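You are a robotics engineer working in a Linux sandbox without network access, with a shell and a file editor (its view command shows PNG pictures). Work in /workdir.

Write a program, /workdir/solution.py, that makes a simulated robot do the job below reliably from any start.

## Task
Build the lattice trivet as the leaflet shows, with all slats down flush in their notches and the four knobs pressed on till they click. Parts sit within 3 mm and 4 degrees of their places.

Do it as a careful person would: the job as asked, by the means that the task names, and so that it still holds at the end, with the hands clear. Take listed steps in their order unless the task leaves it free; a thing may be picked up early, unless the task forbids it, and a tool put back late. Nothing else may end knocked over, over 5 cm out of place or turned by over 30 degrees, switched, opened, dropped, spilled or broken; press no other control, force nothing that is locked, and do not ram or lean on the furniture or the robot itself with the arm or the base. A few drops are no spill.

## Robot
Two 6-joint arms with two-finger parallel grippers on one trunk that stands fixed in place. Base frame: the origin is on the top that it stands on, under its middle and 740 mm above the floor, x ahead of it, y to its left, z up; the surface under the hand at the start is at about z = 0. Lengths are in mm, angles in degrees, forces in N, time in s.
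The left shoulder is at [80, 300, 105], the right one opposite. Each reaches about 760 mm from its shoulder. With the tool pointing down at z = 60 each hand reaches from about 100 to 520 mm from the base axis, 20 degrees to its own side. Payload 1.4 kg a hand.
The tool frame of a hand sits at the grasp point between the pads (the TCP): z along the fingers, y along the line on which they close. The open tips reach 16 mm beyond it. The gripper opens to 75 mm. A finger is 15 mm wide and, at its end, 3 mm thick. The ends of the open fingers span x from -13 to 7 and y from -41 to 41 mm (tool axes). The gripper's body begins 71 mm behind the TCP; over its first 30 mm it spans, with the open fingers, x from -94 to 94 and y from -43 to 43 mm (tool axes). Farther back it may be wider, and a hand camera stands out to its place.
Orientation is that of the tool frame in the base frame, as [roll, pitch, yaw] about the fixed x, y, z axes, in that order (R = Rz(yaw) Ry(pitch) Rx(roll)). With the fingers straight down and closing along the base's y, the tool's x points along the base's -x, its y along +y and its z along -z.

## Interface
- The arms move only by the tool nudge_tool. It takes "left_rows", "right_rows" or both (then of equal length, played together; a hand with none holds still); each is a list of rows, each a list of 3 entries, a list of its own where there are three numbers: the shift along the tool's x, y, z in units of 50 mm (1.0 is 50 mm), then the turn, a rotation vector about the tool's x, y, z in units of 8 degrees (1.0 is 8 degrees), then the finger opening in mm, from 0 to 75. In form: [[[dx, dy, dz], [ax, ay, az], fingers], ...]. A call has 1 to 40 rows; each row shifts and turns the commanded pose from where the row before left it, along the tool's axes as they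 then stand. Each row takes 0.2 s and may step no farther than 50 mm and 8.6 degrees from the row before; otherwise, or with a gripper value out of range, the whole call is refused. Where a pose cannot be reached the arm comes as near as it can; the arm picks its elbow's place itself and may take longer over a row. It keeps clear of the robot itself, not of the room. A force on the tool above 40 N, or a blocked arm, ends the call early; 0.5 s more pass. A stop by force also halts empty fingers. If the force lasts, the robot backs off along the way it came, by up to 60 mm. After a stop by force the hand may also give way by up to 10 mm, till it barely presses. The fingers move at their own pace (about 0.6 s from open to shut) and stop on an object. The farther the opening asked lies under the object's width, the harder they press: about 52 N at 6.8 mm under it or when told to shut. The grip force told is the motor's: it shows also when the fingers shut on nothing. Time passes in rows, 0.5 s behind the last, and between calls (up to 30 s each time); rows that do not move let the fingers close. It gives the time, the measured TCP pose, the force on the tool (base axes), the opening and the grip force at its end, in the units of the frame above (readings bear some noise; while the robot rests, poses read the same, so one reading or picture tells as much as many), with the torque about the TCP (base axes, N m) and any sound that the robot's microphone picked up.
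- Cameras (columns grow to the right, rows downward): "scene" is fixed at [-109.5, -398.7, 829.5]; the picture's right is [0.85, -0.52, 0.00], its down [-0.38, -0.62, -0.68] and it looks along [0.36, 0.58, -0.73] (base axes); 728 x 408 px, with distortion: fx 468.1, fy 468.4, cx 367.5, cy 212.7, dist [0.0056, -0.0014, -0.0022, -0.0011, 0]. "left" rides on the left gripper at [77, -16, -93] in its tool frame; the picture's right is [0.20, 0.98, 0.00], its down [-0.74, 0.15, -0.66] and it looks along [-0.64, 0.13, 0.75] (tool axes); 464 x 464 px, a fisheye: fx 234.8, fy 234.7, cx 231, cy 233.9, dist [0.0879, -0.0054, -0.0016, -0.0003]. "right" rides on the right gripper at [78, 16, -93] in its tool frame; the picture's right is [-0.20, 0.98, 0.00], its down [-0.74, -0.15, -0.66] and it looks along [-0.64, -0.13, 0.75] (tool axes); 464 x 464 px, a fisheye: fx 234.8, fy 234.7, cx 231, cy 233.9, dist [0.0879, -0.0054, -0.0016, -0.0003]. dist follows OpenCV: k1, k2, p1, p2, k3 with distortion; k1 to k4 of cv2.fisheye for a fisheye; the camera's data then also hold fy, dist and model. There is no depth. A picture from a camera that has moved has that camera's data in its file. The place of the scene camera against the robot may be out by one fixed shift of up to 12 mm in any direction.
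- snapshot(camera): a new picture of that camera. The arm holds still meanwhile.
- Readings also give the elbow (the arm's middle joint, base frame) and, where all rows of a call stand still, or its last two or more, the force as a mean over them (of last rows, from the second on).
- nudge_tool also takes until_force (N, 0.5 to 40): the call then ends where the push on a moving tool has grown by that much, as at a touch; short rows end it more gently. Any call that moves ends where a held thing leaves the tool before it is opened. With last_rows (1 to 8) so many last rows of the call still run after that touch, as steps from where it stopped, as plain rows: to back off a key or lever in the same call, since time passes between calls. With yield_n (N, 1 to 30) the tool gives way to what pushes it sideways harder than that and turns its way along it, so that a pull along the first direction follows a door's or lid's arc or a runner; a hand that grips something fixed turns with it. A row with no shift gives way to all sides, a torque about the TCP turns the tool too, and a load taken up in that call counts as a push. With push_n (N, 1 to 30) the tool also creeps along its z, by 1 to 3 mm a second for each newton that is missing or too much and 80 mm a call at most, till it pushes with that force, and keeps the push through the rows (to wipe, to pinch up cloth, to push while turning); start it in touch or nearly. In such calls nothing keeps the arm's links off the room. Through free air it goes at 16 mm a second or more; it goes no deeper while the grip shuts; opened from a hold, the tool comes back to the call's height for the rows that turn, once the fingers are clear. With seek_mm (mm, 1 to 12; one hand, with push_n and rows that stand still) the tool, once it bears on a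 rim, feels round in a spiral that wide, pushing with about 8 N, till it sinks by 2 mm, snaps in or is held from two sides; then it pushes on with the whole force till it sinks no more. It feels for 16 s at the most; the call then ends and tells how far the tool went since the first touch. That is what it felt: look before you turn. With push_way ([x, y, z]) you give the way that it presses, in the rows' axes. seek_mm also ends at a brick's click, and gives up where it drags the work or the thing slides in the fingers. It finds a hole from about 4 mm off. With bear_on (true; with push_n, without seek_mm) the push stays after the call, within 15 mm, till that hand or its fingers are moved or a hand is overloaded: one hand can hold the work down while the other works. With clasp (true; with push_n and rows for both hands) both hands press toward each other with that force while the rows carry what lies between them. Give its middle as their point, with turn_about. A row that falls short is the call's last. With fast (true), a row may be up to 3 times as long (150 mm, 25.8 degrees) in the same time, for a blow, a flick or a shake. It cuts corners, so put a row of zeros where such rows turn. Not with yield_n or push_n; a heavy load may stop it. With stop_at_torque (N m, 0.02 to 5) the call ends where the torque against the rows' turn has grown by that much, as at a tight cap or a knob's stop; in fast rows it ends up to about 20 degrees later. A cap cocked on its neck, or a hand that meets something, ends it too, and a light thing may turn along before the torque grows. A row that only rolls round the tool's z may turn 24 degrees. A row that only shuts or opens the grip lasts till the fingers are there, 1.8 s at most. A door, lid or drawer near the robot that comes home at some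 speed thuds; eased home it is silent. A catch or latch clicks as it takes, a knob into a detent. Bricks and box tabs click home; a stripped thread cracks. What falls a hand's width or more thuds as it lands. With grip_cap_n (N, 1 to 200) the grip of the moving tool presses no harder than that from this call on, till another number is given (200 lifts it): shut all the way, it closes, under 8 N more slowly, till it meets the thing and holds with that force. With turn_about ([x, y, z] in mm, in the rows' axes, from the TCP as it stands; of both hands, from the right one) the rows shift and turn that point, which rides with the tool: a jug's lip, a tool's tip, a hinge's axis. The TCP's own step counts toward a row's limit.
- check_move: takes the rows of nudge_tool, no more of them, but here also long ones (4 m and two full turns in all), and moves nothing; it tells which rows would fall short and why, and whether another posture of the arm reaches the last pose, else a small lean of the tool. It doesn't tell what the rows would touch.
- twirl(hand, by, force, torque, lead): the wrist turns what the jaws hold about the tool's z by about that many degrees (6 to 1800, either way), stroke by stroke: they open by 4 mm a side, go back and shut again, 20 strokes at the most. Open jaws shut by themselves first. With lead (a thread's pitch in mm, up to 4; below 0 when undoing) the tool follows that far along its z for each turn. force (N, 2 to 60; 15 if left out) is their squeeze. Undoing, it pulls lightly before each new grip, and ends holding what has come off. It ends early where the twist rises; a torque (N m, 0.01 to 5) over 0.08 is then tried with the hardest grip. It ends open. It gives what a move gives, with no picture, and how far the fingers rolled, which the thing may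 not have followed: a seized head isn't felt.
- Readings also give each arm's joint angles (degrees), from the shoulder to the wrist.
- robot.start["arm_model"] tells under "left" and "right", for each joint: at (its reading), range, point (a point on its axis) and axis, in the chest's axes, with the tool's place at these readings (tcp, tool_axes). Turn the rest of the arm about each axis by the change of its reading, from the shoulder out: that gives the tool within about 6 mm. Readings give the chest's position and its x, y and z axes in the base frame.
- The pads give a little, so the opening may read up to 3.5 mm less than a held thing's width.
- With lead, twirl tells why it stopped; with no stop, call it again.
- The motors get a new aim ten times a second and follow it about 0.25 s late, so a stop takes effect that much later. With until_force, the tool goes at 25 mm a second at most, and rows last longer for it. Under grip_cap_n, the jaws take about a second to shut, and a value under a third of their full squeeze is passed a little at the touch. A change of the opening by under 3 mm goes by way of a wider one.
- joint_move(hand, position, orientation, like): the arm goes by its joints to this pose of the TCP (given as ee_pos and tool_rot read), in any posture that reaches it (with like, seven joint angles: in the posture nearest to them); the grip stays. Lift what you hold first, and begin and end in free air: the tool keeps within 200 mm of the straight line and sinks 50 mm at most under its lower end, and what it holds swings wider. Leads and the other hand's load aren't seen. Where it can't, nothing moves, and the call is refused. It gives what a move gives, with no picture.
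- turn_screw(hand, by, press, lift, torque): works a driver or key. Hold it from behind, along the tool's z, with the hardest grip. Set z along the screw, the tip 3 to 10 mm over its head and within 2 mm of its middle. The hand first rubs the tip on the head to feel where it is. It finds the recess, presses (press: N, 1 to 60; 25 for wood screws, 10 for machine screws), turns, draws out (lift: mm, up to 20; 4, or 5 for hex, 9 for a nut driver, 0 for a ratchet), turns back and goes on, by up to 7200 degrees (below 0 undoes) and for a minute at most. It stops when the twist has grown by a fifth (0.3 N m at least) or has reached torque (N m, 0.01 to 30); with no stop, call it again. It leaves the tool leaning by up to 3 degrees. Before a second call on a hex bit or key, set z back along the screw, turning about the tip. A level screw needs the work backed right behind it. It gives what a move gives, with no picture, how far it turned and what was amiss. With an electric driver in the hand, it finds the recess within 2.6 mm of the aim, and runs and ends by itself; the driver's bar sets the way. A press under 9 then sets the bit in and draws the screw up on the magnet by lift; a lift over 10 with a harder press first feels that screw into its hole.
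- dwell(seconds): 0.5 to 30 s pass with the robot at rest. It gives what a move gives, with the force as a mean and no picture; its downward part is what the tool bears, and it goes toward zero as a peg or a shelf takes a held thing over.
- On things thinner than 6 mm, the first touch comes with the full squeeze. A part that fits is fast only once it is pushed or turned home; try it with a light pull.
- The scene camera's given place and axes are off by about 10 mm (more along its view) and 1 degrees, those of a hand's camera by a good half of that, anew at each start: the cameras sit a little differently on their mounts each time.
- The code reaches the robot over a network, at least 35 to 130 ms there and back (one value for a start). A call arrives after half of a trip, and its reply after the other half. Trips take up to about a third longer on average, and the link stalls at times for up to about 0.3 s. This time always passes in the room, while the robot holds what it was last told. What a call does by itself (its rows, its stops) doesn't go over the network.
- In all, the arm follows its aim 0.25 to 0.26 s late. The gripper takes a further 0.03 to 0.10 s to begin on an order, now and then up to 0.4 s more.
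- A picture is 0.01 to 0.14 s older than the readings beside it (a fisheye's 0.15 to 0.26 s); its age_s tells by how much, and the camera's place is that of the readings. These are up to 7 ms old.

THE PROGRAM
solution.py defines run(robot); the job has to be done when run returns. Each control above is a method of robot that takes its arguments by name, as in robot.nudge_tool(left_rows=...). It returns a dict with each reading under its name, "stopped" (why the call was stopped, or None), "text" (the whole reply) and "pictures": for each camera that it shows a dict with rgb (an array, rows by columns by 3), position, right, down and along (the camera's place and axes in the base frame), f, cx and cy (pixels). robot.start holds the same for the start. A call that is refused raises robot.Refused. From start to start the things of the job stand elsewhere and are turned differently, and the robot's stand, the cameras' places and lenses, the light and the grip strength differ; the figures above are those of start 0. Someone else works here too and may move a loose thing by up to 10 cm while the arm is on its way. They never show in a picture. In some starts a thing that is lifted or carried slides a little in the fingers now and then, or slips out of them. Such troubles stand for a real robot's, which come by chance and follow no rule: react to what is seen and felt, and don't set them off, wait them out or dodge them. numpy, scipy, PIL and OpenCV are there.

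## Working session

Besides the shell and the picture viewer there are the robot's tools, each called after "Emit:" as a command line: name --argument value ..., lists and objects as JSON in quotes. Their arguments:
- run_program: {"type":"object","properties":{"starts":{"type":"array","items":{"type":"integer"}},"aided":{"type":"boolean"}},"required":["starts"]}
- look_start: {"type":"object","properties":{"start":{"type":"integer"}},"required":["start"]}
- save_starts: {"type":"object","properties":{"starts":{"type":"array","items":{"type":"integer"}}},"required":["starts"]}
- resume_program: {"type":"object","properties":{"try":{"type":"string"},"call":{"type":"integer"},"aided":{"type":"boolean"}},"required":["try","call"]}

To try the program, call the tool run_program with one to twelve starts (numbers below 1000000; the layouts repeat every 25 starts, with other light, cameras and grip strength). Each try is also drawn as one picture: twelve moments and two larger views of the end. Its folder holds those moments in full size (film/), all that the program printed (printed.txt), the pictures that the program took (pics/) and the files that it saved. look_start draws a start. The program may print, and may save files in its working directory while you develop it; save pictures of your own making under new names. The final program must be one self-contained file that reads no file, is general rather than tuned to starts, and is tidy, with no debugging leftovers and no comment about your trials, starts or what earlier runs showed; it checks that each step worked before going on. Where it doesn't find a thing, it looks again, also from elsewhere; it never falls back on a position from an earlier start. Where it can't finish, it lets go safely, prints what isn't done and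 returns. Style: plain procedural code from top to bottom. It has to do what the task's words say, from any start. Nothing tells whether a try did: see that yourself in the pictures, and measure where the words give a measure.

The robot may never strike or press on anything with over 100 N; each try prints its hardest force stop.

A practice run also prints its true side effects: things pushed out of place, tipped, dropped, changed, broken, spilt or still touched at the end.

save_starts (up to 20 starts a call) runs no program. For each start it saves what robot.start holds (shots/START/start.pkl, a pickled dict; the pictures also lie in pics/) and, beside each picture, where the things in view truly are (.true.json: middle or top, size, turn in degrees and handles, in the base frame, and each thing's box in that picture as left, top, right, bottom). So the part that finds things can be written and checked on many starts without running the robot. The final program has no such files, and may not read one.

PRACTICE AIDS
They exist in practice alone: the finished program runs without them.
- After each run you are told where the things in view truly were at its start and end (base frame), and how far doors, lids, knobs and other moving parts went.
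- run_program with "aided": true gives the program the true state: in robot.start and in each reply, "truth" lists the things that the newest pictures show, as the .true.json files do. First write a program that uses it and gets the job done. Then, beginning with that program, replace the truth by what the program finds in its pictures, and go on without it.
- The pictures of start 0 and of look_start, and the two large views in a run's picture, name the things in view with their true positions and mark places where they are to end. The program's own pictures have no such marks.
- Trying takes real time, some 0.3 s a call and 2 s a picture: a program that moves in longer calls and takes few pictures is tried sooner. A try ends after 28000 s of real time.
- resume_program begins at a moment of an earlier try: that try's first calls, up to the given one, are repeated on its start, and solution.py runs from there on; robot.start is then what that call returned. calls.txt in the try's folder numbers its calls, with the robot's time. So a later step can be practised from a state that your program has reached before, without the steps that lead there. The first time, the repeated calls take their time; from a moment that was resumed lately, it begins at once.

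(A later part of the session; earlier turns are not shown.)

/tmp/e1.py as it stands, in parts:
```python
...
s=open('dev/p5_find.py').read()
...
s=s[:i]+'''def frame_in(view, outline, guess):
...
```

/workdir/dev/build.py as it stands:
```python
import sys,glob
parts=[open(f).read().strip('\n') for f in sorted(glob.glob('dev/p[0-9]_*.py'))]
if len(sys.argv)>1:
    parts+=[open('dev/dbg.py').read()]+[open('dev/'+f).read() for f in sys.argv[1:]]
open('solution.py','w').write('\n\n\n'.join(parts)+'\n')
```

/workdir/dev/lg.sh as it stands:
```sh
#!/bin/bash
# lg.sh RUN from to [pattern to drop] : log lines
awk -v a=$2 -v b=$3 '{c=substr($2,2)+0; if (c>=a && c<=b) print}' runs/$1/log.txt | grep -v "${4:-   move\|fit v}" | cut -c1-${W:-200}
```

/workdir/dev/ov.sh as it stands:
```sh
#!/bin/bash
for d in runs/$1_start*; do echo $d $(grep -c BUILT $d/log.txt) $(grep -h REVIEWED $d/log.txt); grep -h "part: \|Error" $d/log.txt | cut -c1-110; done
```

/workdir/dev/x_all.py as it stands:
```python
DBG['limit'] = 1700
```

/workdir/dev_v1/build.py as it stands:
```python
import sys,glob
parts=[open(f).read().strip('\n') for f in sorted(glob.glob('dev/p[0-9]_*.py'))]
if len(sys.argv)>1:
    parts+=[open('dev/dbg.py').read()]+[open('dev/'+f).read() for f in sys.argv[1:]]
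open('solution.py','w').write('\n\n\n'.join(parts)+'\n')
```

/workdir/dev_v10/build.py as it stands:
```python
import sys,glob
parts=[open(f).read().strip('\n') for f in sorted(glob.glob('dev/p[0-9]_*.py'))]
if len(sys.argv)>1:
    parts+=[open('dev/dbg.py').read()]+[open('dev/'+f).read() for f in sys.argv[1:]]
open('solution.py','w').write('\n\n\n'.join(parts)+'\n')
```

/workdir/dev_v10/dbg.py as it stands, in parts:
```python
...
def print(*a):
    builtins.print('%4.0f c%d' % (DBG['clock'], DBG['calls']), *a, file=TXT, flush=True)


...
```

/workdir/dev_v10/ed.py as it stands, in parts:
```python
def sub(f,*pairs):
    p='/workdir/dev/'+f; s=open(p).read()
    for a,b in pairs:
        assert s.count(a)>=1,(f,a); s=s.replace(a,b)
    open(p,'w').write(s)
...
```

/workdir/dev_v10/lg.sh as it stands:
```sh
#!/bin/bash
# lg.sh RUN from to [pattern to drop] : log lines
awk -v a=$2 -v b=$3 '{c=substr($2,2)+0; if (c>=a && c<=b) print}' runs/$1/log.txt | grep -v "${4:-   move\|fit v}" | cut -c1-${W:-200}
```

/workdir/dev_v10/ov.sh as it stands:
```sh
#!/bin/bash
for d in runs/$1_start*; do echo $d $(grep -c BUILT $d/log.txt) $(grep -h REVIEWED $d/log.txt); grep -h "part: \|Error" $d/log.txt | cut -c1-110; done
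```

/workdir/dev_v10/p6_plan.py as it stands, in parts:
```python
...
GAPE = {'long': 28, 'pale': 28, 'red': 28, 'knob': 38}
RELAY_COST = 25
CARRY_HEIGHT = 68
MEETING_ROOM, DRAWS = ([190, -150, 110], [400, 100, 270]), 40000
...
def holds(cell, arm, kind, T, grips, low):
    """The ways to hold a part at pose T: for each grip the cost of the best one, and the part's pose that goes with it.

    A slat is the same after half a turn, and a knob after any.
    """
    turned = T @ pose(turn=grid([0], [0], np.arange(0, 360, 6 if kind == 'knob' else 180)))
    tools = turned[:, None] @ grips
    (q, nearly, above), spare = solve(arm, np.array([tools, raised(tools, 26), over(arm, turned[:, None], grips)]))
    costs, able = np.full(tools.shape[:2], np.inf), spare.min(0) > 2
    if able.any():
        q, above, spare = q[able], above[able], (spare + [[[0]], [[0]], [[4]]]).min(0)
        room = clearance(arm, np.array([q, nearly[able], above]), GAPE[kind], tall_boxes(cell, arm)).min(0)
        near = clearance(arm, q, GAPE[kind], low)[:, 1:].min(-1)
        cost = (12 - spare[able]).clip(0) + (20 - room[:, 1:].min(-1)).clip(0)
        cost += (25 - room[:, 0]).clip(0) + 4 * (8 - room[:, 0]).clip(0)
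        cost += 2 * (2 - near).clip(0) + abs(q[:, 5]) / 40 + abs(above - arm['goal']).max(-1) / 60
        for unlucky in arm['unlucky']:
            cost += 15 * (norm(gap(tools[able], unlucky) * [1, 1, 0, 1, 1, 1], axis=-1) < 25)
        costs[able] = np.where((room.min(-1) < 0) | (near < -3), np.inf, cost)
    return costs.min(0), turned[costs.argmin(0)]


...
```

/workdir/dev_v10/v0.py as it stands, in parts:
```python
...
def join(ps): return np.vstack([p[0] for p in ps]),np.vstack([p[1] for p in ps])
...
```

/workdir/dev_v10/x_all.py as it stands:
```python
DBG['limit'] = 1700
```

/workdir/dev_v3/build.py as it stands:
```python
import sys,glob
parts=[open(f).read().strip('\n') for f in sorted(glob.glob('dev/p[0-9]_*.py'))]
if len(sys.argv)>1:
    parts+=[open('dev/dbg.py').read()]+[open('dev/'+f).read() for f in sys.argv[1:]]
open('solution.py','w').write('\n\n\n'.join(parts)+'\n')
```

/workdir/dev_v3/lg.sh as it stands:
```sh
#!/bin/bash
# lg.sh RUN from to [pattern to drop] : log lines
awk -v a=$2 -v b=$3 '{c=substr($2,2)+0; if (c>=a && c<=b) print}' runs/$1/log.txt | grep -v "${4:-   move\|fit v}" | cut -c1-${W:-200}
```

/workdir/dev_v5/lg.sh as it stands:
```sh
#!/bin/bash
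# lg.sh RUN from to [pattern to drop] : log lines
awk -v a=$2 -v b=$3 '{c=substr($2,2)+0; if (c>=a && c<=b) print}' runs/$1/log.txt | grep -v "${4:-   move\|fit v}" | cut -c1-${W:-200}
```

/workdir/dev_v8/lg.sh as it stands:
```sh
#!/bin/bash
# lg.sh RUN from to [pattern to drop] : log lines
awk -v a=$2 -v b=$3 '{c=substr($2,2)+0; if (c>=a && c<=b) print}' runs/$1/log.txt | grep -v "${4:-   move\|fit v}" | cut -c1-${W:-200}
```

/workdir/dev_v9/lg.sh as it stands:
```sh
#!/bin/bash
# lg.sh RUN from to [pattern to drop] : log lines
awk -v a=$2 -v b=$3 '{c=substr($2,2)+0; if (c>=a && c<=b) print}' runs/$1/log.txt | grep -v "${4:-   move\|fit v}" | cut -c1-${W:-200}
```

Emit:
run_program --starts '[600,601,602,603,604,605,606,607,608,609,610,624]' --aided true

```text
start 600: the program ran to its end; ended at 717 s after 418 calls; force stops 0; side effects: none; picture: runs/036_start600/film.png
truly, at the start (base frame, mm): trivet frame middle [246.0, 233.0, 18.0], turned -95.0 degrees; long slat middle [111.0, 503.0, 10.0], turned -90.0 degrees; long slat middle [259.0, 546.0, 10.0], turned -80.0 degrees; long slat middle [313.0, 512.0, 10.0], turned -90.0 degrees; short slat middle [238.0, -76.0, 10.0], turned -3.0 degrees; short slat middle [272.0, 66.0, 10.0], turned 6.0 degrees; short slat middle [272.0, 12.0, 10.0], turned -1.0 degrees; short slat middle [272.0, -138.0, 10.0], turned -4.0 degrees; short slat middle [258.0, -28.0, 10.0], turned -5.0 degrees; corner knob middle [435.0, 531.0, 11.0], turned 125.0 degrees; corner knob middle [434.0, 429.0, 11.0], turned 57.0 degrees; corner knob middle [359.0, 482.0, 11.0], turned 67.0 degrees; corner knob middle [349.0, 429.0, 11.0], turned 111.0 degrees; tall glass middle [618.0, -279.0, 75.0], turned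 -70.0 degrees; art brush middle [631.0, -296.0, 126.0], turned -52.0 degrees; leaflet middle [548.0, 110.0, 133.0], turned -80.0 degrees
truly, at the end (base frame, mm): trivet frame middle [247.0, 233.0, 18.0], turned -95.0 degrees; long slat middle [264.0, 231.0, 18.0], turned 85.0 degrees; long slat middle [300.0, 228.0, 18.0], turned 85.0 degrees; long slat middle [228.0, 234.0, 18.0], turned 85.0 degrees; long slat middle [192.0, 237.0, 18.0], turned -95.0 degrees; short slat middle [253.0, 308.0, 18.0], turned -5.0 degrees; short slat middle [243.0, 195.0, 18.0], turned -5.0 degrees; short slat middle [240.0, 157.0, 18.0], turned -5.0 degrees; short slat middle [250.0, 270.0, 18.0], turned -5.0 degrees; short slat middle [247.0, 232.0, 18.0], turned -5.0 degrees; corner knob middle [146.0, 127.0, 39.0], turned -71.0 degrees; corner knob middle [327.0, 111.0, 39.0], turned -22.0 degrees; corner knob middle [347.0, 338.0, 39.0], turned 43.0 degrees; corner knob middle [166.0, 354.0, 39.0], turned 147.0 degrees; leaflet middle [548.0, 110.0, 133.0], turned -80.0 degrees

start 601: the program ran to its end; ended at 927 s after 529 calls; force stops 0; side effects: none; picture: runs/036_start601/film.png
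truly, at the start (base frame, mm): trivet frame middle [322.0, 195.0, 18.0], turned -137.0 degrees; long slat middle [394.0, 498.0, 10.0], turned -157.0 degrees; long slat middle [508.0, 470.0, 10.0], turned -126.0 degrees; long slat middle [530.0, 378.0, 10.0], turned -132.0 degrees; long slat middle [600.0, 384.0, 10.0], turned -131.0 degrees; short slat middle [108.0, 6.0, 10.0], turned -43.0 degrees; short slat middle [219.0, 68.0, 10.0], turned -48.0 degrees; short slat middle [208.0, 34.0, 10.0], turned -45.0 degrees; short slat middle [170.0, -158.0, 10.0], turned -40.0 degrees; short slat middle [214.0, -39.0, 10.0], turned -52.0 degrees; corner knob middle [712.0, 337.0, 11.0], turned 34.0 degrees; corner knob middle [613.0, 330.0, 11.0], turned 47.0 degrees; corner knob middle [583.0, 291.0, 11.0], turned 44.0 degrees; corner knob middle [548.0, 235.0, 11.0], turned 52.0 degrees; tall glass middle [240.0, -422.0, 75.0], turned -115.0 degrees; art brush middle [249.0, -442.0, 126.0], turned -65.0 degrees
truly, at the end (base frame, mm): trivet frame middle [322.0, 196.0, 18.0], turned -137.0 degrees; long slat middle [358.0, 156.0, 18.0], turned -137.0 degrees; long slat middle [334.0, 183.0, 18.0], turned -137.0 degrees; long slat middle [309.0, 209.0, 18.0], turned -137.0 degrees; long slat middle [285.0, 236.0, 18.0], turned -137.0 degrees; short slat middle [377.0, 247.0, 18.0], turned -47.0 degrees; short slat middle [294.0, 170.0, 18.0], turned -47.0 degrees; short slat middle [322.0, 196.0, 18.0], turned -47.0 degrees; short slat middle [349.0, 222.0, 18.0], turned -47.0 degrees; short slat middle [266.0, 144.0, 18.0], turned -47.0 degrees; corner knob middle [176.0, 185.0, 39.0], turned 43.0 degrees; corner knob middle [299.0, 52.0, 39.0], turned -41.0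 degrees; corner knob middle [467.0, 206.0, 39.0], turned 14.0 degrees; corner knob middle [344.0, 340.0, 39.0], turned 87.0 degrees; art brush middle [258.0, -416.0, 125.0], turned -20.0 degrees; art brush middle [261.0, -429.0, 126.0], turned -17.0 degrees

start 602: the program ran to its end; ended at 844 s after 471 calls; force stops 0; side effects: none; picture: runs/036_start602/film.png
truly, at the start (base frame, mm): trivet frame middle [344.0, 180.0, 18.0], turned -132.0 degrees; long slat middle [398.0, 487.0, 10.0], turned -134.0 degrees; long slat middle [481.0, 457.0, 10.0], turned -121.0 degrees; long slat middle [521.0, 406.0, 10.0], turned -137.0 degrees; long slat middle [583.0, 384.0, 10.0], turned -137.0 degrees; short slat middle [140.0, -15.0, 10.0], turned -39.0 degrees; short slat middle [243.0, 56.0, 10.0], turned -43.0 degrees; short slat middle [212.0, 16.0, 10.0], turned -41.0 degrees; short slat middle [129.0, -105.0, 10.0], turned -60.0 degrees; short slat middle [177.0, 3.0, 10.0], turned -45.0 degrees; corner knob middle [683.0, 353.0, 11.0], turned 28.0 degrees; corner knob middle [672.0, 302.0, 11.0], turned 52.0 degrees; corner knob middle [612.0, 300.0, 11.0], turned 62.0 degrees; corner knob middle [528.0, 231.0, 11.0], turned 35.0 degrees; art brush middle [258.0, -416.0, 125.0], turned -20.0 degrees; art brush middle [261.0, -429.0, 126.0], turned -17.0 degrees
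truly, at the end (base frame, mm): trivet frame middle [344.0, 179.0, 18.0], turned -132.0 degrees; long slat middle [383.0, 143.0, 18.0], turned -132.0 degrees; long slat middle [357.0, 167.0, 18.0], turned -132.0 degrees; long slat middle [330.0, 192.0, 18.0], turned -132.0 degrees; long slat middle [303.0, 216.0, 18.0], turned -132.0 degrees; short slat middle [395.0, 236.0, 18.0], turned -42.0 degrees; short slat middle [318.0, 152.0, 18.0], turned -42.0 degrees; short slat middle [292.0, 123.0, 18.0], turned -42.0 degrees; short slat middle [369.0, 207.0, 18.0], turned -42.0 degrees; short slat middle [344.0, 179.0, 18.0], turned -42.0 degrees; corner knob middle [334.0, 34.0, 39.0], turned -41.0 degrees; corner knob middle [200.0, 157.0, 39.0], turned 103.0 degrees; corner knob middle [488.0, 202.0, 39.0], turned 68.0 degrees; corner knob middle [353.0, 325.0, 39.0], turned 46.0 degrees; art brush middle [258.0, -416.0, 125.0], turned -20.0 degrees; art brush middle [261.0, -429.0, 126.0], turned -17.0 degrees

start 603: the program ran to its end; ended at 703 s after 386 calls; force stops 0; side effects: none; picture: runs/036_start603/film.png
truly, at the start (base frame, mm): trivet frame middle [235.0, 223.0, 18.0], turned -87.0 degrees; long slat middle [140.0, 540.0, 10.0], turned -66.0 degrees; long slat middle [230.0, 521.0, 10.0], turned -85.0 degrees; long slat middle [278.0, 521.0, 10.0], turned -87.0 degrees; long slat middle [407.0, 467.0, 10.0], turned -86.0 degrees; short slat middle [241.0, -68.0, 10.0], turned 8.0 degrees; short slat middle [266.0, 54.0, 10.0], turned 1.0 degrees; short slat middle [256.0, 10.0, 10.0], turned 0.0 degrees; short slat middle [153.0, -129.0, 10.0], turned -1.0 degrees; short slat middle [280.0, -23.0, 10.0],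 turned -1.0 degrees; corner knob middle [449.0, 514.0, 11.0], turned 80.0 degrees; corner knob middle [332.0, 520.0, 11.0], turned 90.0 degrees; corner knob middle [454.0, 460.0, 11.0], turned 120.0 degrees; corner knob middle [359.0, 454.0, 11.0], turned 107.0 degrees; tall glass middle [618.0, -279.0, 75.0], turned -70.0 degrees; art brush middle [627.0, -261.0, 125.0], turned 25.0 degrees
truly, at the end (base frame, mm): trivet frame middle [236.0, 224.0, 18.0], turned -88.0 degrees; long slat middle [289.0, 226.0, 18.0], turned 92.0 degrees; long slat middle [182.0, 221.0, 18.0], turned 92.0 degrees; long slat middle [218.0, 223.0, 18.0], turned 92.0 degrees; long slat middle [254.0, 225.0, 18.0], turned 92.0 degrees; short slat middle [239.0, 148.0, 18.0], turned 2.0 degrees; short slat middle [234.0, 262.0, 18.0], turned 2.0 degrees; short slat middle [232.0, 300.0, 18.0], turned 2.0 degrees; short slat middle [237.0, 186.0, 18.0], turned -178.0 degrees; short slat middle [236.0, 224.0, 18.0], turned 2.0 degrees; corner knob middle [322.0, 341.0, 39.0], turned -46.0 degrees; corner knob middle [150.0, 106.0, 39.0], turned -18.0 degrees; corner knob middle [140.0, 334.0, 39.0], turned -130.0 degrees; corner knob middle [331.0, 114.0, 39.0], turned 41.0 degrees; leaflet middle [586.0, 123.0, 133.0], turned -89.0 degrees

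start 604: the program ran to its end; ended at 879 s after 503 calls; force stops 0; side effects: none; picture: runs/036_start604/film.png
truly, at the start (base frame, mm): trivet frame middle [375.0, 175.0, 18.0], turned -137.0 degrees; long slat middle [381.0, 410.0, 10.0], turned -149.0 degrees; long slat middle [517.0, 452.0, 10.0], turned -131.0 degrees; long slat middle [530.0, 410.0, 10.0], turned -134.0 degrees; long slat middle [601.0, 403.0, 10.0], turned -138.0 degrees; short slat middle [70.0, 54.0, 10.0], turned -51.0 degrees; short slat middle [262.0, 47.0, 10.0], turned -48.0 degrees; short slat middle [220.0, 17.0, 10.0], turned -39.0 degrees; short slat middle [209.0, -154.0, 10.0], turned -12.0 degrees; short slat middle [177.0, 3.0, 10.0], turned -45.0 degrees; corner knob middle [636.0, 367.0, 11.0], turned 22.0 degrees; corner knob middle [685.0, 253.0, 11.0], turned 48.0 degrees; corner knob middle [578.0, 308.0, 11.0], turned 41.0 degrees; corner knob middle [485.0, 299.0, 11.0], turned 26.0 degrees; art brush middle [258.0, -416.0, 125.0], turned -20.0 degrees; art brush middle [261.0, -429.0, 126.0], turned -17.0 degrees
truly, at the end (base frame, mm): trivet frame middle [375.0, 173.0, 18.0], turned -138.0 degrees; long slat middle [411.0, 133.0, 18.0], turned -138.0 degrees; long slat middle [387.0, 160.0, 18.0], turned -138.0 degrees; long slat middle [363.0, 186.0, 18.0], turned -138.0 degrees; long slat middle [339.0, 214.0, 18.0], turned -138.0 degrees; short slat middle [432.0, 224.0, 18.0], turned -48.0 degrees; short slat middle [347.0, 148.0, 18.0], turned -48.0 degrees; short slat middle [319.0, 123.0, 18.0], turned -48.0 degrees; short slat middle [403.0, 199.0, 18.0], turned 132.0 degrees; short slat middle [375.0, 173.0,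 18.0], turned -48.0 degrees; corner knob middle [351.0, 29.0, 39.0], turned -23.0 degrees; corner knob middle [230.0, 165.0, 39.0], turned -100.0 degrees; corner knob middle [521.0, 182.0, 39.0], turned 29.0 degrees; corner knob middle [400.0, 317.0, 39.0], turned 135.0 degrees; art brush middle [258.0, -416.0, 125.0], turned -20.0 degrees; art brush middle [261.0, -429.0, 126.0], turned -17.0 degrees

start 605: the program ran to its end; ended at 768 s after 426 calls; force stops 0; side effects: none; picture: runs/036_start605/film.png
truly, at the start (base frame, mm): trivet frame middle [283.0, 131.0, 18.0], turned -81.0 degrees; long slat middle [146.0, 410.0, 10.0], turned -96.0 degrees; long slat middle [196.0, 429.0, 10.0], turned -86.0 degrees; long slat middle [270.0, 439.0, 10.0], turned -96.0 degrees; long slat middle [328.0, 423.0, 10.0], turned -89.0 degrees; short slat middle [269.0, -165.0, 10.0], turned 0.0 degrees; short slat middle [252.0, -40.0, 10.0], turned -5.0 degrees; short slat middle [270.0, -86.0, 10.0], turned 2.0 degrees; short slat middle [350.0, -249.0, 10.0], turned 1.0 degrees; short slat middle [230.0, -127.0, 10.0], turned 1.0 degrees; corner knob middle [469.0, 444.0, 11.0], turned 99.0 degrees; corner knob middle [431.0, 409.0, 11.0], turned 92.0 degrees; corner knob middle [366.0, 367.0, 11.0], turned 76.0 degrees; corner knob middle [366.0, 304.0, 11.0], turned 98.0 degrees; art brush middle [627.0, -361.0, 125.0], turned 25.0 degrees; tall glass middle [618.0, -379.0, 75.0], turned -70.0 degrees
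truly, at the end (base frame, mm): trivet frame middle [284.0, 131.0, 18.0], turned -81.0 degrees; long slat middle [337.0, 139.0, 18.0], turned 99.0 degrees; long slat middle [301.0, 134.0, 18.0], turned 99.0 degrees; long slat middle [230.0, 123.0, 18.0], turned 99.0 degrees; long slat middle [266.0, 128.0, 18.0], turned 99.0 degrees; short slat middle [295.0, 56.0, 18.0], turned -171.0 degrees; short slat middle [278.0, 168.0, 18.0], turned 9.0 degrees; short slat middle [272.0, 206.0, 18.0], turned 9.0 degrees; short slat middle [290.0, 93.0, 18.0], turned -171.0 degrees; short slat middle [284.0, 131.0, 18.0], turned -171.0 degrees; corner knob middle [357.0, 257.0, 39.0], turned 120.0 degrees; corner knob middle [177.0, 230.0, 39.0], turned 75.0 degrees; corner knob middle [391.0, 32.0, 39.0], turned -27.0 degrees; corner knob middle [211.0, 5.0, 39.0], turned 42.0 degrees; leaflet middle [540.0, 119.0, 133.0], turned -92.0 degrees

start 606: the program ran to its end; ended at 655 s after 368 calls; force stops 0; side effects: none; picture: runs/036_start606/film.png
truly, at the start (base frame, mm): trivet frame middle [289.0, 221.0, 18.0], turned -84.0 degrees; long slat middle [107.0, 492.0, 10.0], turned -74.0 degrees; long slat middle [214.0, 512.0, 10.0], turned -85.0 degrees; long slat middle [271.0, 521.0, 10.0], turned -94.0 degrees; long slat middle [327.0, 529.0, 10.0], turned -88.0 degrees; short slat middle [239.0, -77.0, 10.0], turned -3.0 degrees; short slat middle [286.0, 52.0, 10.0], turned -1.0 degrees; short slat middle [283.0, 11.0, 10.0], turned 3.0 degrees; short slat middle [300.0, -160.0, 10.0], turned -16.0 degrees; short slat middle [260.0, -36.0, 10.0], turned 1.0 degrees; corner knob middle [442.0, 543.0, 11.0], turned 76.0 degrees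; corner knob middle [429.0, 387.0, 11.0], turned 56.0 degrees; corner knob middle [402.0, 466.0, 11.0], turned 59.0 degrees; corner knob middle [433.0, 298.0, 11.0], turned 120.0 degrees; tall glass middle [618.0, -279.0, 75.0], turned -70.0 degrees; art brush middle [631.0, -296.0, 126.0], turned -52.0 degrees
truly, at the end (base frame, mm): trivet frame middle [289.0, 221.0, 18.0], turned -84.0 degrees; long slat middle [343.0, 227.0, 18.0], turned 96.0 degrees; long slat middle [235.0, 216.0, 18.0], turned 96.0 degrees; long slat middle [271.0, 220.0, 18.0], turned 96.0 degrees; long slat middle [307.0, 223.0, 18.0], turned 96.0 degrees; short slat middle [297.0, 146.0, 18.0], turned 6.0 degrees; short slat middle [285.0, 259.0, 18.0], turned 6.0 degrees; short slat middle [281.0, 297.0, 18.0], turned 6.0 degrees; short slat middle [293.0, 183.0, 18.0], turned 6.0 degrees; short slat middle [289.0, 221.0, 18.0], turned 6.0 degrees; corner knob middle [210.0, 99.0, 39.0], turned -10.0 degrees; corner knob middle [187.0, 326.0, 39.0], turned 7.0 degrees; corner knob middle [391.0, 117.0, 39.0], turned 5.0 degrees; corner knob middle [368.0, 344.0, 39.0], turned 124.0 degrees; leaflet middle [568.0, 250.0, 133.0], turned -90.0 degrees

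start 607: the program ran to its end; ended at 776 s after 431 calls; force stops 0; side effects: none; picture: runs/036_start607/film.png
truly, at the start (base frame, mm): trivet frame middle [242.0, 227.0, 18.0], turned -80.0 degrees; long slat middle [72.0, 507.0, 10.0], turned -84.0 degrees; long slat middle [196.0, 507.0, 10.0], turned -108.0 degrees; long slat middle [278.0, 522.0, 10.0], turned -90.0 degrees; long slat middle [324.0, 517.0, 10.0], turned -88.0 degrees; short slat middle [281.0, -63.0, 10.0], turned -3.0 degrees; short slat middle [286.0, 60.0, 10.0], turned 2.0 degrees; short slat middle [286.0, 7.0, 10.0], turned 1.0 degrees; short slat middle [243.0, -157.0, 10.0], turned 35.0 degrees; short slat middle [273.0, -23.0, 10.0], turned 0.0 degrees; corner knob middle [373.0, 580.0, 11.0], turned 88.0 degrees; corner knob middle [366.0, 537.0, 11.0], turned 95.0 degrees; corner knob middle [368.0, 451.0, 11.0], turned 85.0 degrees; corner knob middle [367.0, 395.0, 11.0], turned 90.0 degrees; tall glass middle [618.0, -279.0, 75.0], turned -70.0 degrees; leaflet middle [505.0, 344.0, 133.0], turned -88.0 degrees
truly, at the end (base frame, mm): trivet frame middle [242.0, 227.0, 18.0], turned -80.0 degrees; long slat middle [294.0, 236.0, 18.0], turned 100.0 degrees; long slat middle [259.0, 230.0, 18.0], turned 100.0 degrees; long slat middle [188.0, 217.0, 18.0], turned 100.0 degrees; long slat middle [223.0, 224.0, 18.0], turned 100.0 degrees; short slat middle [254.0, 152.0, 18.0], turned 10.0 degrees; short slat middle [235.0, 264.0, 18.0], turned 10.0 degrees; short slat middle [229.0, 302.0, 18.0], turned 10.0 degrees; short slat middle [248.0, 189.0, 18.0], turned 10.0 degrees; short slat middle [241.0, 227.0, 18.0], turned 10.0 degrees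; corner knob middle [351.0, 130.0, 39.0], turned -47.0 degrees; corner knob middle [133.0, 324.0, 39.0], turned -15.0 degrees; corner knob middle [312.0, 354.0, 39.0], turned 13.0 degrees; corner knob middle [171.0, 99.0, 39.0], turned -62.0 degrees; leaflet middle [505.0, 344.0, 133.0], turned -88.0 degrees

start 608: the program ran to its end; ended at 838 s after 462 calls; force stops 0; side effects: none; picture: runs/036_start608/film.png
truly, at the start (base frame, mm): trivet frame middle [254.0, 177.0, 18.0], turned -96.0 degrees; long slat middle [177.0, 462.0, 10.0], turned -99.0 degrees; long slat middle [237.0, 465.0, 10.0], turned -89.0 degrees; long slat middle [280.0, 475.0, 10.0], turned -87.0 degrees; long slat middle [326.0, 471.0, 10.0], turned -88.0 degrees; short slat middle [276.0, -112.0, 10.0], turned -6.0 degrees; short slat middle [208.0, 12.0, 10.0], turned -4.0 degrees; short slat middle [264.0, -30.0, 10.0], turned -3.0 degrees; short slat middle [265.0, -194.0, 10.0], turned -4.0 degrees; short slat middle [273.0, -73.0, 10.0], turned 0.0 degrees; corner knob middle [380.0, 504.0, 11.0], turned 86.0 degrees; corner knob middle [415.0, 380.0, 11.0], turned 114.0 degrees; corner knob middle [390.0, 424.0, 11.0], turned 90.0 degrees; corner knob middle [409.0, 311.0, 11.0], turned 125.0 degrees; art brush middle [627.0, -311.0, 125.0], turned 25.0 degrees; tall glass middle [618.0, -329.0, 75.0], turned -70.0 degrees
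truly, at the end (base frame, mm): trivet frame middle [254.0, 177.0, 18.0], turned -96.0 degrees; long slat middle [200.0, 183.0, 18.0], turned 84.0 degrees; long slat middle [308.0, 171.0, 18.0], turned 84.0 degrees; long slat middle [236.0, 179.0, 18.0], turned 84.0 degrees; long slat middle [272.0, 175.0, 18.0], turned 84.0 degrees; short slat middle [262.0, 252.0, 18.0], turned -6.0 degrees; short slat middle [250.0, 139.0, 18.0], turned -6.0 degrees; short slat middle [246.0, 101.0, 18.0], turned -6.0 degrees; short slat middle [258.0, 215.0, 18.0], turned 174.0 degrees; short slat middle [254.0, 177.0, 18.0], turned -6.0 degrees; corner knob middle [332.0, 53.0, 39.0], turned 13.0 degrees; corner knob middle [151.0, 74.0, 39.0], turned -37.0 degrees; corner knob middle [177.0, 300.0, 39.0], turned 59.0 degrees; corner knob middle [357.0, 280.0, 39.0], turned 39.0 degrees; leaflet middle [557.0, 255.0, 133.0], turned -88.0 degrees

start 609: the program ran to its end; ended at 906 s after 517 calls; force stops 0; side effects: none; picture: runs/036_start609/film.png
truly, at the start (base frame, mm): trivet frame middle [249.0, 136.0, 18.0], turned -85.0 degrees; long slat middle [171.0, 410.0, 10.0], turned -83.0 degrees; long slat middle [234.0, 461.0, 10.0], turned -88.0 degrees; long slat middle [277.0, 428.0, 10.0], turned -92.0 degrees; long slat middle [313.0, 412.0, 10.0], turned -90.0 degrees; short slat middle [292.0, -159.0, 10.0], turned -1.0 degrees; short slat middle [265.0, -35.0, 10.0], turned 9.0 degrees; short slat middle [259.0, -87.0, 10.0], turned 2.0 degrees; short slat middle [217.0, -231.0, 10.0], turned -22.0 degrees; short slat middle [273.0, -123.0, 10.0], turned 0.0 degrees; corner knob middle [378.0, 491.0, 11.0], turned 86.0 degrees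; corner knob middle [477.0, 309.0, 11.0], turned 127.0 degrees; corner knob middle [376.0, 386.0, 11.0], turned 69.0 degrees; corner knob middle [354.0, 322.0, 11.0], turned 105.0 degrees; tall glass middle [618.0, -379.0, 75.0], turned -70.0 degrees; art brush middle [631.0, -396.0, 126.0], turned -52.0 degrees
truly, at the end (base frame, mm): trivet frame middle [250.0, 137.0, 18.0], turned -85.0 degrees; long slat middle [303.0, 142.0, 18.0], turned 95.0 degrees; long slat middle [232.0, 135.0, 18.0], turned 95.0 degrees; long slat middle [196.0, 132.0, 18.0], turned 95.0 degrees; long slat middle [267.0, 138.0, 18.0], turned 95.0 degrees; short slat middle [257.0, 61.0, 18.0], turned 5.0 degrees; short slat middle [246.0, 175.0, 18.0], turned 5.0 degrees; short slat middle [243.0, 212.0, 18.0], turned 5.0 degrees; short slat middle [253.0, 99.0, 18.0], turned 5.0 degrees; short slat middle [250.0, 137.0, 18.0], turned 5.0 degrees; corner knob middle [149.0, 242.0, 39.0], turned 127.0 degrees; corner knob middle [330.0, 259.0, 39.0], turned 42.0 degrees; corner knob middle [170.0, 15.0, 39.0], turned -16.0 degrees; corner knob middle [351.0, 32.0, 39.0], turned 129.0 degrees; leaflet middle [544.0, 45.0, 133.0], turned -99.0 degrees

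start 610: the program ran to its end; ended at 828 s after 472 calls; force stops 0; side effects: none; picture: runs/036_start610/film.png
truly, at the start (base frame, mm): trivet frame middle [235.0, 132.0, 18.0], turned -80.0 degrees; long slat middle [151.0, 432.0, 10.0], turned -91.0 degrees; long slat middle [217.0, 448.0, 10.0], turned -84.0 degrees; long slat middle [264.0, 429.0, 10.0], turned -87.0 degrees; long slat middle [307.0, 441.0, 10.0], turned -93.0 degrees; short slat middle [385.0, -178.0, 10.0], turned -3.0 degrees; short slat middle [225.0, -37.0, 10.0], turned -3.0 degrees; short slat middle [265.0, -79.0, 10.0], turned 3.0 degrees; short slat middle [300.0, -224.0, 10.0], turned 0.0 degrees; short slat middle [309.0, -125.0, 10.0], turned -2.0 degrees; corner knob middle [352.0, 495.0, 11.0], turned 119.0 degrees; corner knob middle [355.0, 410.0, 11.0], turned 106.0 degrees; corner knob middle [363.0, 355.0, 11.0], turned 90.0 degrees; corner knob middle [351.0, 313.0, 11.0], turned 87.0 degrees; art brush middle [627.0, -361.0, 125.0], turned 25.0 degrees; tall glass middle [618.0, -379.0, 75.0], turned -70.0 degrees
truly, at the end (base frame, mm): trivet frame middle [235.0, 131.0, 18.0], turned -80.0 degrees; long slat middle [288.0, 140.0, 18.0], turned 100.0 degrees; long slat middle [252.0, 134.0, 18.0], turned 100.0 degrees; long slat middle [181.0, 122.0, 18.0], turned 100.0 degrees; long slat middle [217.0, 128.0, 18.0], turned 100.0 degrees; short slat middle [247.0, 56.0, 18.0], turned 10.0 degrees; short slat middle [228.0, 168.0, 18.0], turned 10.0 degrees; short slat middle [222.0, 206.0, 18.0], turned 10.0 degrees; short slat middle [241.0, 93.0, 18.0], turned 10.0 degrees; short slat middle [235.0, 131.0, 18.0], turned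 10.0 degrees; corner knob middle [343.0, 34.0, 39.0], turned 20.0 degrees; corner knob middle [164.0, 3.0, 39.0], turned -10.0 degrees; corner knob middle [305.0, 258.0, 39.0], turned -20.0 degrees; corner knob middle [126.0, 228.0, 39.0], turned 132.0 degrees; art brush middle [627.0, -361.0, 125.0], turned 25.0 degrees

start 624: the program ran to its end; ended at 849 s after 496 calls; force stops 0; side effects: none; picture: runs/036_start624/film.png
truly, at the start (base frame, mm): trivet frame middle [372.0, 172.0, 18.0], turned -136.0 degrees; long slat middle [347.0, 410.0, 10.0], turned -121.0 degrees; long slat middle [525.0, 469.0, 10.0], turned -126.0 degrees; long slat middle [552.0, 400.0, 10.0], turned -129.0 degrees; long slat middle [609.0, 373.0, 10.0], turned -137.0 degrees; short slat middle [144.0, -40.0, 10.0], turned -45.0 degrees; short slat middle [262.0, 55.0, 10.0], turned -40.0 degrees; short slat middle [184.0, 62.0, 10.0], turned -48.0 degrees; short slat middle [117.0, -126.0, 10.0], turned -14.0 degrees; short slat middle [191.0, -36.0, 10.0], turned -47.0 degrees; corner knob middle [729.0, 310.0, 11.0], turned 6.0 degrees; corner knob middle [660.0, 270.0, 11.0], turned 28.0 degrees; corner knob middle [608.0, 316.0, 11.0], turned 39.0 degrees; corner knob middle [549.0, 254.0, 11.0], turned 29.0 degrees; art brush middle [258.0, -416.0, 125.0], turned -20.0 degrees; art brush middle [261.0, -429.0, 126.0], turned -17.0 degrees
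truly, at the end (base frame, mm): trivet frame middle [375.0, 173.0, 18.0], turned -136.0 degrees; long slat middle [412.0, 135.0, 18.0], turned -136.0 degrees; long slat middle [387.0, 161.0, 18.0], turned -136.0 degrees; long slat middle [362.0, 186.0, 18.0], turned -136.0 degrees; long slat middle [337.0, 212.0, 18.0], turned -136.0 degrees; short slat middle [429.0, 227.0, 18.0], turned -46.0 degrees; short slat middle [347.0, 147.0, 18.0], turned -45.0 degrees; short slat middle [321.0, 120.0, 18.0], turned -46.0 degrees; short slat middle [401.0, 200.0, 18.0], turned -46.0 degrees; short slat middle [375.0, 173.0, 18.0], turned -46.0 degrees; corner knob middle [230.0, 158.0, 39.0], turned 20.0 degrees; corner knob middle [357.0, 28.0, 39.0], turned -114.0 degrees; corner knob middle [520.0, 188.0, 39.0], turned 13.0 degrees; corner knob middle [392.0, 318.0, 39.0], turned -42.0 degrees; art brush middle [258.0, -416.0, 125.0], turned -20.0 degrees; art brush middle [261.0, -429.0, 126.0], turned -17.0 degrees
```

```bash
cd /workdir; cp sol_clean_035.py solution.py; dev/ov.sh 036 | cut -c1-170
```

```text
runs/036_start600 13 717 c418 REVIEWED 13
runs/036_start601 13 927 c529 REVIEWED 13
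 687 c404 knob part: no knob part could be taken
runs/036_start602 13 844 c471 REVIEWED 13
runs/036_start603 13 703 c386 REVIEWED 13
runs/036_start604 13 879 c503 REVIEWED 13
runs/036_start605 13 768 c426 REVIEWED 13
 308 c173 pale part: the move was cut short: stopped in row 12 (left hand): the held thing left the tool; the 
runs/036_start606 13 654 c368 REVIEWED 13
runs/036_start607 13 776 c431 REVIEWED 13
runs/036_start608 13 838 c462 REVIEWED 13
 117 c63 long part: the long part has gone
runs/036_start609 13 906 c517 REVIEWED 13
 232 c128 long part: the long part has gone
 589 c337 red part: the move was cut short: stopped in row 11 (left hand): the held thing left the tool; the c
runs/036_start610 13 828 c472 REVIEWED 13
  63 c36 long part: the long part has gone
runs/036_start624 13 849 c496 REVIEWED 13
```

```bash
cd /workdir; W=130 dev/lg.sh 036_start601 345 440 '   move\|fit v\| parts ' | head -75
```

```text
 582 c346    LOAD [-39.59  -0.03  27.48   0.06   0.32  -0.19]
 582 c346   HANGS [-39.59  -0.03  27.48   0.06   0.32  -0.19]
 587 c350    LOAD [-39.48  -0.07  27.57   0.05   0.5   -0.15]
 587 c350   MISS [-0.51 -0.54 61.2   0.48 -0.49  0.14] frame (327,196,43) load [-39.48  -0.07  27.57   0.05   0.5   -0.15]
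 590 c352    LOAD [-39.48   0.08  27.17   0.03   0.05  -0.09]
 590 c352   MISS [ 0.49 -0.46 24.87  0.03  0.35 -0.5 ] frame (328,196,43) load [-39.48   0.08  27.17   0.03   0.05  -0.09]
 594 c354    LOAD [-39.51   0.05  27.25   0.03   0.02  -0.07]
 594 c354   MISS [-0.25 -0.13 25.69  0.03 -0.13 -0.08] frame (328,196,43) load [-39.51   0.05  27.25   0.03   0.02  -0.07]
 597 c355   HEIGHT [-0.97 -0.34 11.09]
 600 c357   MISS [-0.52 -0.26 -0.55 -0.21  0.32 -0.09] frame (329,195,43) load [-39.51   0.05  27.25   0.03   0.02  -0.07]
 602 c358    fingers left 28.0
 607 c362       colour red 0.98 seen 0.48
 607 c362 PLACED red [ 0.25 -0.04 -0.38  0.03  0.11 -0.01]
 607 c362 BUILT red
 607 c362 PLAN knob left (552,235,-36) x3/l-15 cost 13 True cpu 0.2
 612 c365       colour knob 0.96 seen 1.00
 612 c365   SEEN knob (0, '(550,235,0)', np.float64(-0.0)) [0]
 612 c365 PLAN knob left (550,235,-120) x4/l0 cost -9 True cpu 0.2
 618 c368       colour knob 0.88 seen 1.00
 618 c368   SEEN knob (0, '(554,238,0)', np.float64(-0.0)) [0]
 618 c368 PLAN knob left (554,238,-36) x3/l-15 cost -7 True cpu 0.2
 623 c371       colour knob 0.96 seen 1.00
 623 c371   SEEN knob (0, '(550,236,0)', np.float64(-0.0)) [0]
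 623 c371 PLAN knob left (550,236,-120) x4/l0 cost -9 True cpu 0.2
 629 c374       colour knob 0.89 seen 1.00
 629 c374   SEEN knob (0, '(554,238,0)', np.float64(-0.0)) [0]
 629 c374 PLAN knob left (554,238,-36) x3/l-15 cost -7 True cpu 0.2
 635 c377       colour knob 0.96 seen 1.00
 635 c377   SEEN knob (0, '(550,236,0)', np.float64(-0.0)) [0]
 635 c377 PLAN knob left (550,236,-120) x4/l0 cost -9 True cpu 0.2
 641 c380       colour knob 0.89 seen 1.00
 641 c380   SEEN knob (0, '(554,237,0)', np.float64(-0.0)) [0]
 641 c380 PLAN knob left (554,237,-36) x3/l-15 cost -7 True cpu 0.2
 647 c383       colour knob 0.96 seen 1.00
 647 c383   SEEN knob (0, '(550,237,0)', np.float64(-0.0)) [0]
 647 c383 PLAN knob left (550,237,-120) x4/l0 cost -9 True cpu 0.2
 653 c386       colour knob 0.89 seen 1.00
 653 c386   SEEN knob (0, '(554,237,0)', np.float64(-0.0)) [0]
 653 c386 PLAN knob left (554,237,-36) x3/l-15 cost -7 True cpu 0.2
 658 c389       colour knob 0.96 seen 1.00
 658 c389   SEEN knob (0, '(550,236,0)', np.float64(-0.0)) [0]
 658 c389 PLAN knob left (550,236,-120) x4/l0 cost -9 True cpu 0.2
 664 c392       colour knob 0.90 seen 1.00
 664 c392   SEEN knob (0, '(554,237,0)', np.float64(-0.0)) [0]
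 664 c392 PLAN knob left (554,237,-36) x3/l-15 cost -7 True cpu 0.2
 670 c395       colour knob 0.96 seen 1.00
 670 c395   SEEN knob (0, '(550,236,0)', np.float64(-0.0)) [0]
 670 c395 PLAN knob left (550,236,-120) x4/l0 cost -9 True cpu 0.2
 676 c398       colour knob 0.91 seen 1.00
 676 c398   SEEN knob (0, '(554,237,0)', np.float64(-0.0)) [0]
 676 c398 PLAN knob left (554,237,-36) x3/l-15 cost -7 True cpu 0.2
 682 c401       colour knob 0.95 seen 1.00
 682 c401   SEEN knob (0, '(549,236,0)', np.float64(-0.0)) [0]
 682 c401 PLAN knob left (549,236,-120) x4/l0 cost -10 True cpu 0.2
 687 c404       colour knob 0.89 seen 1.00
 687 c404   SEEN knob (0, '(554,237,0)', np.float64(-0.0)) [0]
 687 c404 knob part: no knob part could be taken
 687 c405 PLAN knob left (552,238,-120) x4/l5 cost 12 True cpu 0.2
 691 c408       colour knob 0.85 seen 1.00
 691 c408   SEEN knob (0, '(554,237,0)', np.float64(-0.0)) [0]
 691 c408 PLAN knob left (554,237,-36) x3/l-15 cost -7 True cpu 0.1
 697 c411       colour knob 0.96 seen 1.00
 697 c411   SEEN knob (0, '(550,236,0)', np.float64(-0.0)) [0]
 697 c411 PLAN knob left (550,236,-30) x3/l-15 cost -8 True cpu 0.2
 703 c413   TABLE -3.8 at (550,236,-30)
 706 c415       colour knob 0.97 seen 1.00
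 706 c415   SEEN knob (0, '(553,234,-30)', np.float64(-3.8)) [0]
 710 c417    fingers left 20.7
 710 c417 TAKEN knob 20.7 [-1.19 -0.   -0.97 -0.01 -0.02 -0.09]
 718 c422    LOAD [ -2.71   0.06  19.8   -0.   -14.98  -0.09]
 718 c422   MISS [-1.07 -0.83 44.57 -0.35 -0.83  0.22] frame (329,197,43) load [ -2.71   0.06  19.8   -0.   -14.98  -0.09]
 721 c424    LOAD [ -2.6    0.11  19.8   -0.   -14.98  -0.09]
 721 c424   MISS [-0.19  0.61 10.9   0.01  0.4  -0.22] frame (329,197,43) load [ -2.6    0.11  19.8   -0.   -14.98  -0.09]
 724 c425    KEYS {'heard': 'snap'}
 724 c425    TEXT ['heard: snap']
```

```bash
cd /workdir; export OMP_NUM_THREADS=1 OPENBLAS_NUM_THREADS=1; python3 - <<'E'
import sys; sys.path.insert(0,'/workdir/dev'); from ed import *
sub('p6_plan.py',("""        cost += 2 * (2 - near).clip(0) + abs(q[:, 5]) / 40 + abs(above - arm['goal']).max(-1) / 60
""","""        cost += 2 * (2 - near).clip(0) + abs(q[:, 5]) / 40
        cost += np.interp(abs(above - arm['goal']).max(-1), [8, 12, 240], [-STAY_BONUS, 0, 4])
"""),("RELAY_COST = 25\n","RELAY_COST, STAY_BONUS = 25, 5\n"))
E
n=0; for d in runs/0{2,3}?_start*; do [ -f $d/log.txt ] || continue; n=$((n+1)); grep -h "part: .*left the tool" $d/log.txt | cut -c1-90 | sed "s|^|${d#runs/} $(grep -c BUILT $d/log.txt) |"; done | awk '{print $1,$2,$3,$4,$5,$15}' | column -c 200; ls runs/0{2,3}?_start*/log.txt | wc -l
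```

```text
130bash: column: command not found
```

```bash
cd /workdir; for d in runs/0{1,2,3}?_start*; do [ -f $d/log.txt ] || continue; grep -h "part: .*left the tool" $d/log.txt | cut -c1-90 | sed "s|^|${d#runs/} $(grep -c BUILT $d/log.txt) |"; done | awk '{print $1,$2,$3,$4,$5,$15}'; ls runs | cut -c1-3 | uniq -c | tr -s ' \n' ' '
```

```text
015_start21 3 335 c164 long (left
016_start19 6 346 c174 pale (left
016_start19 6 640 c334 pale (left
018_start32 11 84 c40 long 12
020_start36 13 80 c40 long 12
020_start36 13 434 c231 red 1
021_start102 13 480 c266 red 11
021_start113 13 489 c271 pale 8
021_start135 13 577 c308 red 11
024_start255 1 350 c140 long 12
027_start1000 13 414 c193 pale 11
027_start319 12 512 c260 red 9
032_start316 13 523 c326 pale 9
032_start401 13 483 c293 red 11
032_start402 3 424 c261 long 11
032_start449 13 362 c223 pale 9
036_start605 13 308 c173 pale 12
036_start609 13 589 c337 red 11
 1 002 1 004 1 005 1 006 1 007 3 008 1 009 1 010 8 011 1 012 2 013 3 014 12 015 12 016 12 017 12 018 4 019 12 020 12 021 12 022 12 023 12 024 6 025 12 026 12 027 1 028 1 029 1 030 1 031 12 032 12 033 12 034 12 035 12 036 
```

```bash
cd /workdir; export OMP_NUM_THREADS=1 OPENBLAS_NUM_THREADS=1; cat > dev/near.py <<'E'
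import sys,glob,re,collections,numpy as np
C=collections.defaultdict(collections.Counter); W=collections.defaultdict(list)
num=lambda s:[float(x) for x in re.findall(r'-?\d+\.?\d*(?:e-?\d+)?',s)]
for n in sys.argv[1:]:
  for d in sorted(glob.glob('runs/%s_start*'%n)):
    name=d[5:].replace('_start','_'); seen=miss=height=press=0
    for l in open(d+'/log.txt'):
        w=l.split()
        if len(w)<3: continue
        t=w[2]; at=name+':'+w[1]
        if t=='SEEN':
            seen+=1
            if 'None' in l: W['none '+w[3]].append((0,at))
        if t=='TAKEN':
            C['looks '+w[3]][seen]+=1
            if seen>4: W['many looks'].append((-seen,at))
            seen=0; miss=0
        if t=='MISS': miss+=1
        if t in('HEIGHT','PRESSED'):
            W['line-up'].append((-miss,at)); miss=0
        if t=='PRESSED': C['clicked'][w[3]]+=1
        if t=='PRESSED' and w[3]=='False': W['no click'].append((0,at))
        if t=='PLACED' and '[' in l:
            m=num(l[l.index('['):]); W['placed height'].append((-round(m[2]+abs(m[4])*np.radians(125 if w[3]=='long' else 100),1),at))
        if t=='PLACED' and '[' not in l: W['placed none'].append((0,at))
        if t=='move':
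            F=num(l[l.index('F ['):l.index(' w ')]); W['force'].append((-round(np.linalg.norm(F)),at))
        if t=='EVENED': W['evened'].append((-round(abs(float(w[3])),1),at))
for k in C: print(k,sorted(C[k].items()))
for k in W: print(k,len(W[k]),' '.join('%s(%s)'%(b,-a) for a,b in sorted(W[k])[:8]))
E
python3 dev/near.py 033 034 036
```

```text
looks long [(0, 17), (2, 152), (3, 2), (4, 6)]
looks pale [(0, 2), (2, 110), (3, 3), (4, 3)]
looks red [(0, 6), (2, 90), (3, 3)]
looks knob [(2, 164), (3, 5), (17, 1)]
clicked [('True', 144)]
force 7544 034_512:c214(16) 034_512:c123(14) 036_603:c48(14) 033_455:c407(13) 034_512:c216(13) 036_600:c339(13) 036_607:c198(13) 036_608:c380(13)
line-up 1314 036_602:c385(9) 036_604:c409(8) 036_624:c445(8) 033_451:c507(7) 033_463:c57(7) 034_509:c461(7) 034_521:c416(7) 034_522:c279(7)
placed height 349 034_510:c272(18.3) 036_609:c366(18.2) 034_510:c302(16.3) 034_522:c301(11.9) 036_608:c218(11.1) 036_607:c295(10.0) 036_610:c347(3.3) 036_609:c396(2.8)
evened 17 033_316:c121(2.1) 034_523:c103(2.1) 034_523:c172(2.1) 036_609:c69(2.1) 033_402:c96(2.0) 036_624:c159(2.0) 033_454:c142(1.7) 034_523:c244(1.6)
none pale 1 033_453:c198(0)
none knob 1 033_454:c403(0)
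none red 1 034_509:c304(0)
none long 5 034_511:c36(0) 034_514:c65(0) 034_521:c113(0) 034_521:c113(0) 036_608:c63(0)
many looks 1 036_601:c417(17)
```

```bash
cd /workdir; for a in "034_start510 272" "036_start609 366" "034_start510 302" "034_start522 301" "036_start608 218" "036_start607 295"; do set -- $a; echo == $1; W=112 dev/lg.sh $1 $(($2-16)) $2 'fit v\| parts \|LOAD\|colour\|   move' | sed 's/ frame.*//' | tail -9; done
```

```text
== 034_start510
 447 c256    fingers left 10.9
 447 c256 TAKEN red 10.9 [ 0.47  0.    1.07 -0.    0.24 -0.  ]
 450 c258   HANGS [-37.3   -0.12  27.43   0.04  -0.21  -0.28]
 454 c262   MISS [-1.1  -3.05 61.73  0.23 -0.55 -0.07]
 458 c264   MISS [ 0.6   0.15 23.47  0.17  0.19 -0.25]
 461 c265   HEIGHT [-0.51  0.31 14.58]
 463 c267   MISS [ -3.39   0.58 -14.57   0.12  13.97   0.37]
 467 c268    fingers left 27.9
 472 c272 PLACED red [ 1.06  0.15 10.51 -0.06 -4.44  0.07]
== 036_start609
 614 c352   MISS [ 3.35 -0.78 58.63  0.53 -0.22 -1.36]
 618 c354   MISS [-0.65  0.39 20.74  0.03 -0.03 -0.02]
 621 c356   MISS [ 1.84  0.01 25.    0.1  -0.58 -0.02]
 625 c358   MISS [-0.57 -0.45 24.45  0.19 -0.25 -0.1 ]
 628 c359   HEIGHT [ 0.68  0.69 16.07]
 630 c361   MISS [-0.19  1.11  4.59  0.16 -0.03  0.38]
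 632 c362    fingers left 27.7
 637 c366 PLACED red [ 0.42  0.09 10.46  0.   -4.46  0.13]
== 034_start510
 496 c287   HEIGHT [-0.9   1.62 17.73]
 496 c288   MISS [-1.02  1.86 18.53  0.53 -0.08 -0.22]
 498 c290   MISS [-0.98  2.3  29.66  0.48 -0.11 -0.39]
 502 c292   MISS [-0.23  0.76 25.32  0.08 -0.24 -0.08]
 505 c294   MISS [-0.15  0.51 24.83  0.12 -0.23 -0.01]
 508 c295   HEIGHT [-0.48  0.63 16.02]
 511 c297   MISS [-0.76  0.39  5.37  0.24 -0.1   0.18]
 514 c298    fingers left 28.0
 519 c302 PLACED red [-1.32  0.12  8.73 -0.05 -4.35  0.08]
== 034_start522
 480 c290   HEIGHT [-1.86 -0.43 11.03]
 482 c291   HEIGHT [-2.7  -0.33 11.3 ]
 485 c292   HEIGHT [-2.43 -1.07 10.46]
 487 c293   HEIGHT [-3.43 -0.27 11.61]
 490 c294   HEIGHT [-3.26 -0.85  9.9 ]
 493 c295   HEIGHT [-3.65 -0.29 10.63]
 493 c295   HEIGHT [-3.65 -0.29 10.63]
 496 c297    fingers left 28.0
 501 c301 PLACED pale [ 2.3   0.13 10.43 -0.06  0.82  0.01]
== 036_start608
 375 c207   HEIGHT [-0.57 -0.09  7.73]
 377 c208   HEIGHT [-0.76 -0.58  8.05]
 380 c209   HEIGHT [-0.24 -0.39  7.59]
 382 c210   HEIGHT [-0.46 -0.63  8.69]
 386 c211   HEIGHT [ 0.37 -0.35  7.18]
 388 c212   HEIGHT [ 0.16 -1.09  8.22]
 388 c212   HEIGHT [ 0.16 -1.09  8.22]
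 392 c214    fingers left 27.9
 397 c218 PLACED pale [-1.48  0.1  10.15  0.    0.52 -0.06]
== 036_start607
 490 c279    fingers left 11.3
 490 c279 TAKEN red 11.3 [-0.15 -0.   -0.44 -0.    0.19  0.  ]
 492 c281   HANGS [-36.6   -0.37  24.86   0.09   6.28  -0.21]
 498 c285   MISS [-4.13 -0.71 60.03  0.14 -1.52  0.45]
 501 c287   MISS [-0.14 -0.06 24.56  0.01 -0.65 -0.21]
 504 c288   HEIGHT [ 0.05  0.43 11.9 ]
 507 c290   MISS [-3.48 -0.27  5.86 -0.01  0.63 -0.25]
 509 c291    fingers left 28.3
 515 c295 PLACED red [ 2.28 -0.02  9.78 -0.01  0.13 -0.02]
```

```bash
cd /workdir; export OMP_NUM_THREADS=1 OPENBLAS_NUM_THREADS=1; python3 dev/build.py x_all.py; grep -n STAY_BONUS solution.py
```

```text
1077:RELAY_COST, STAY_BONUS = 25, 5
1147:        cost += np.interp(abs(above - arm['goal']).max(-1), [8, 12, 240], [-STAY_BONUS, 0, 4])
```

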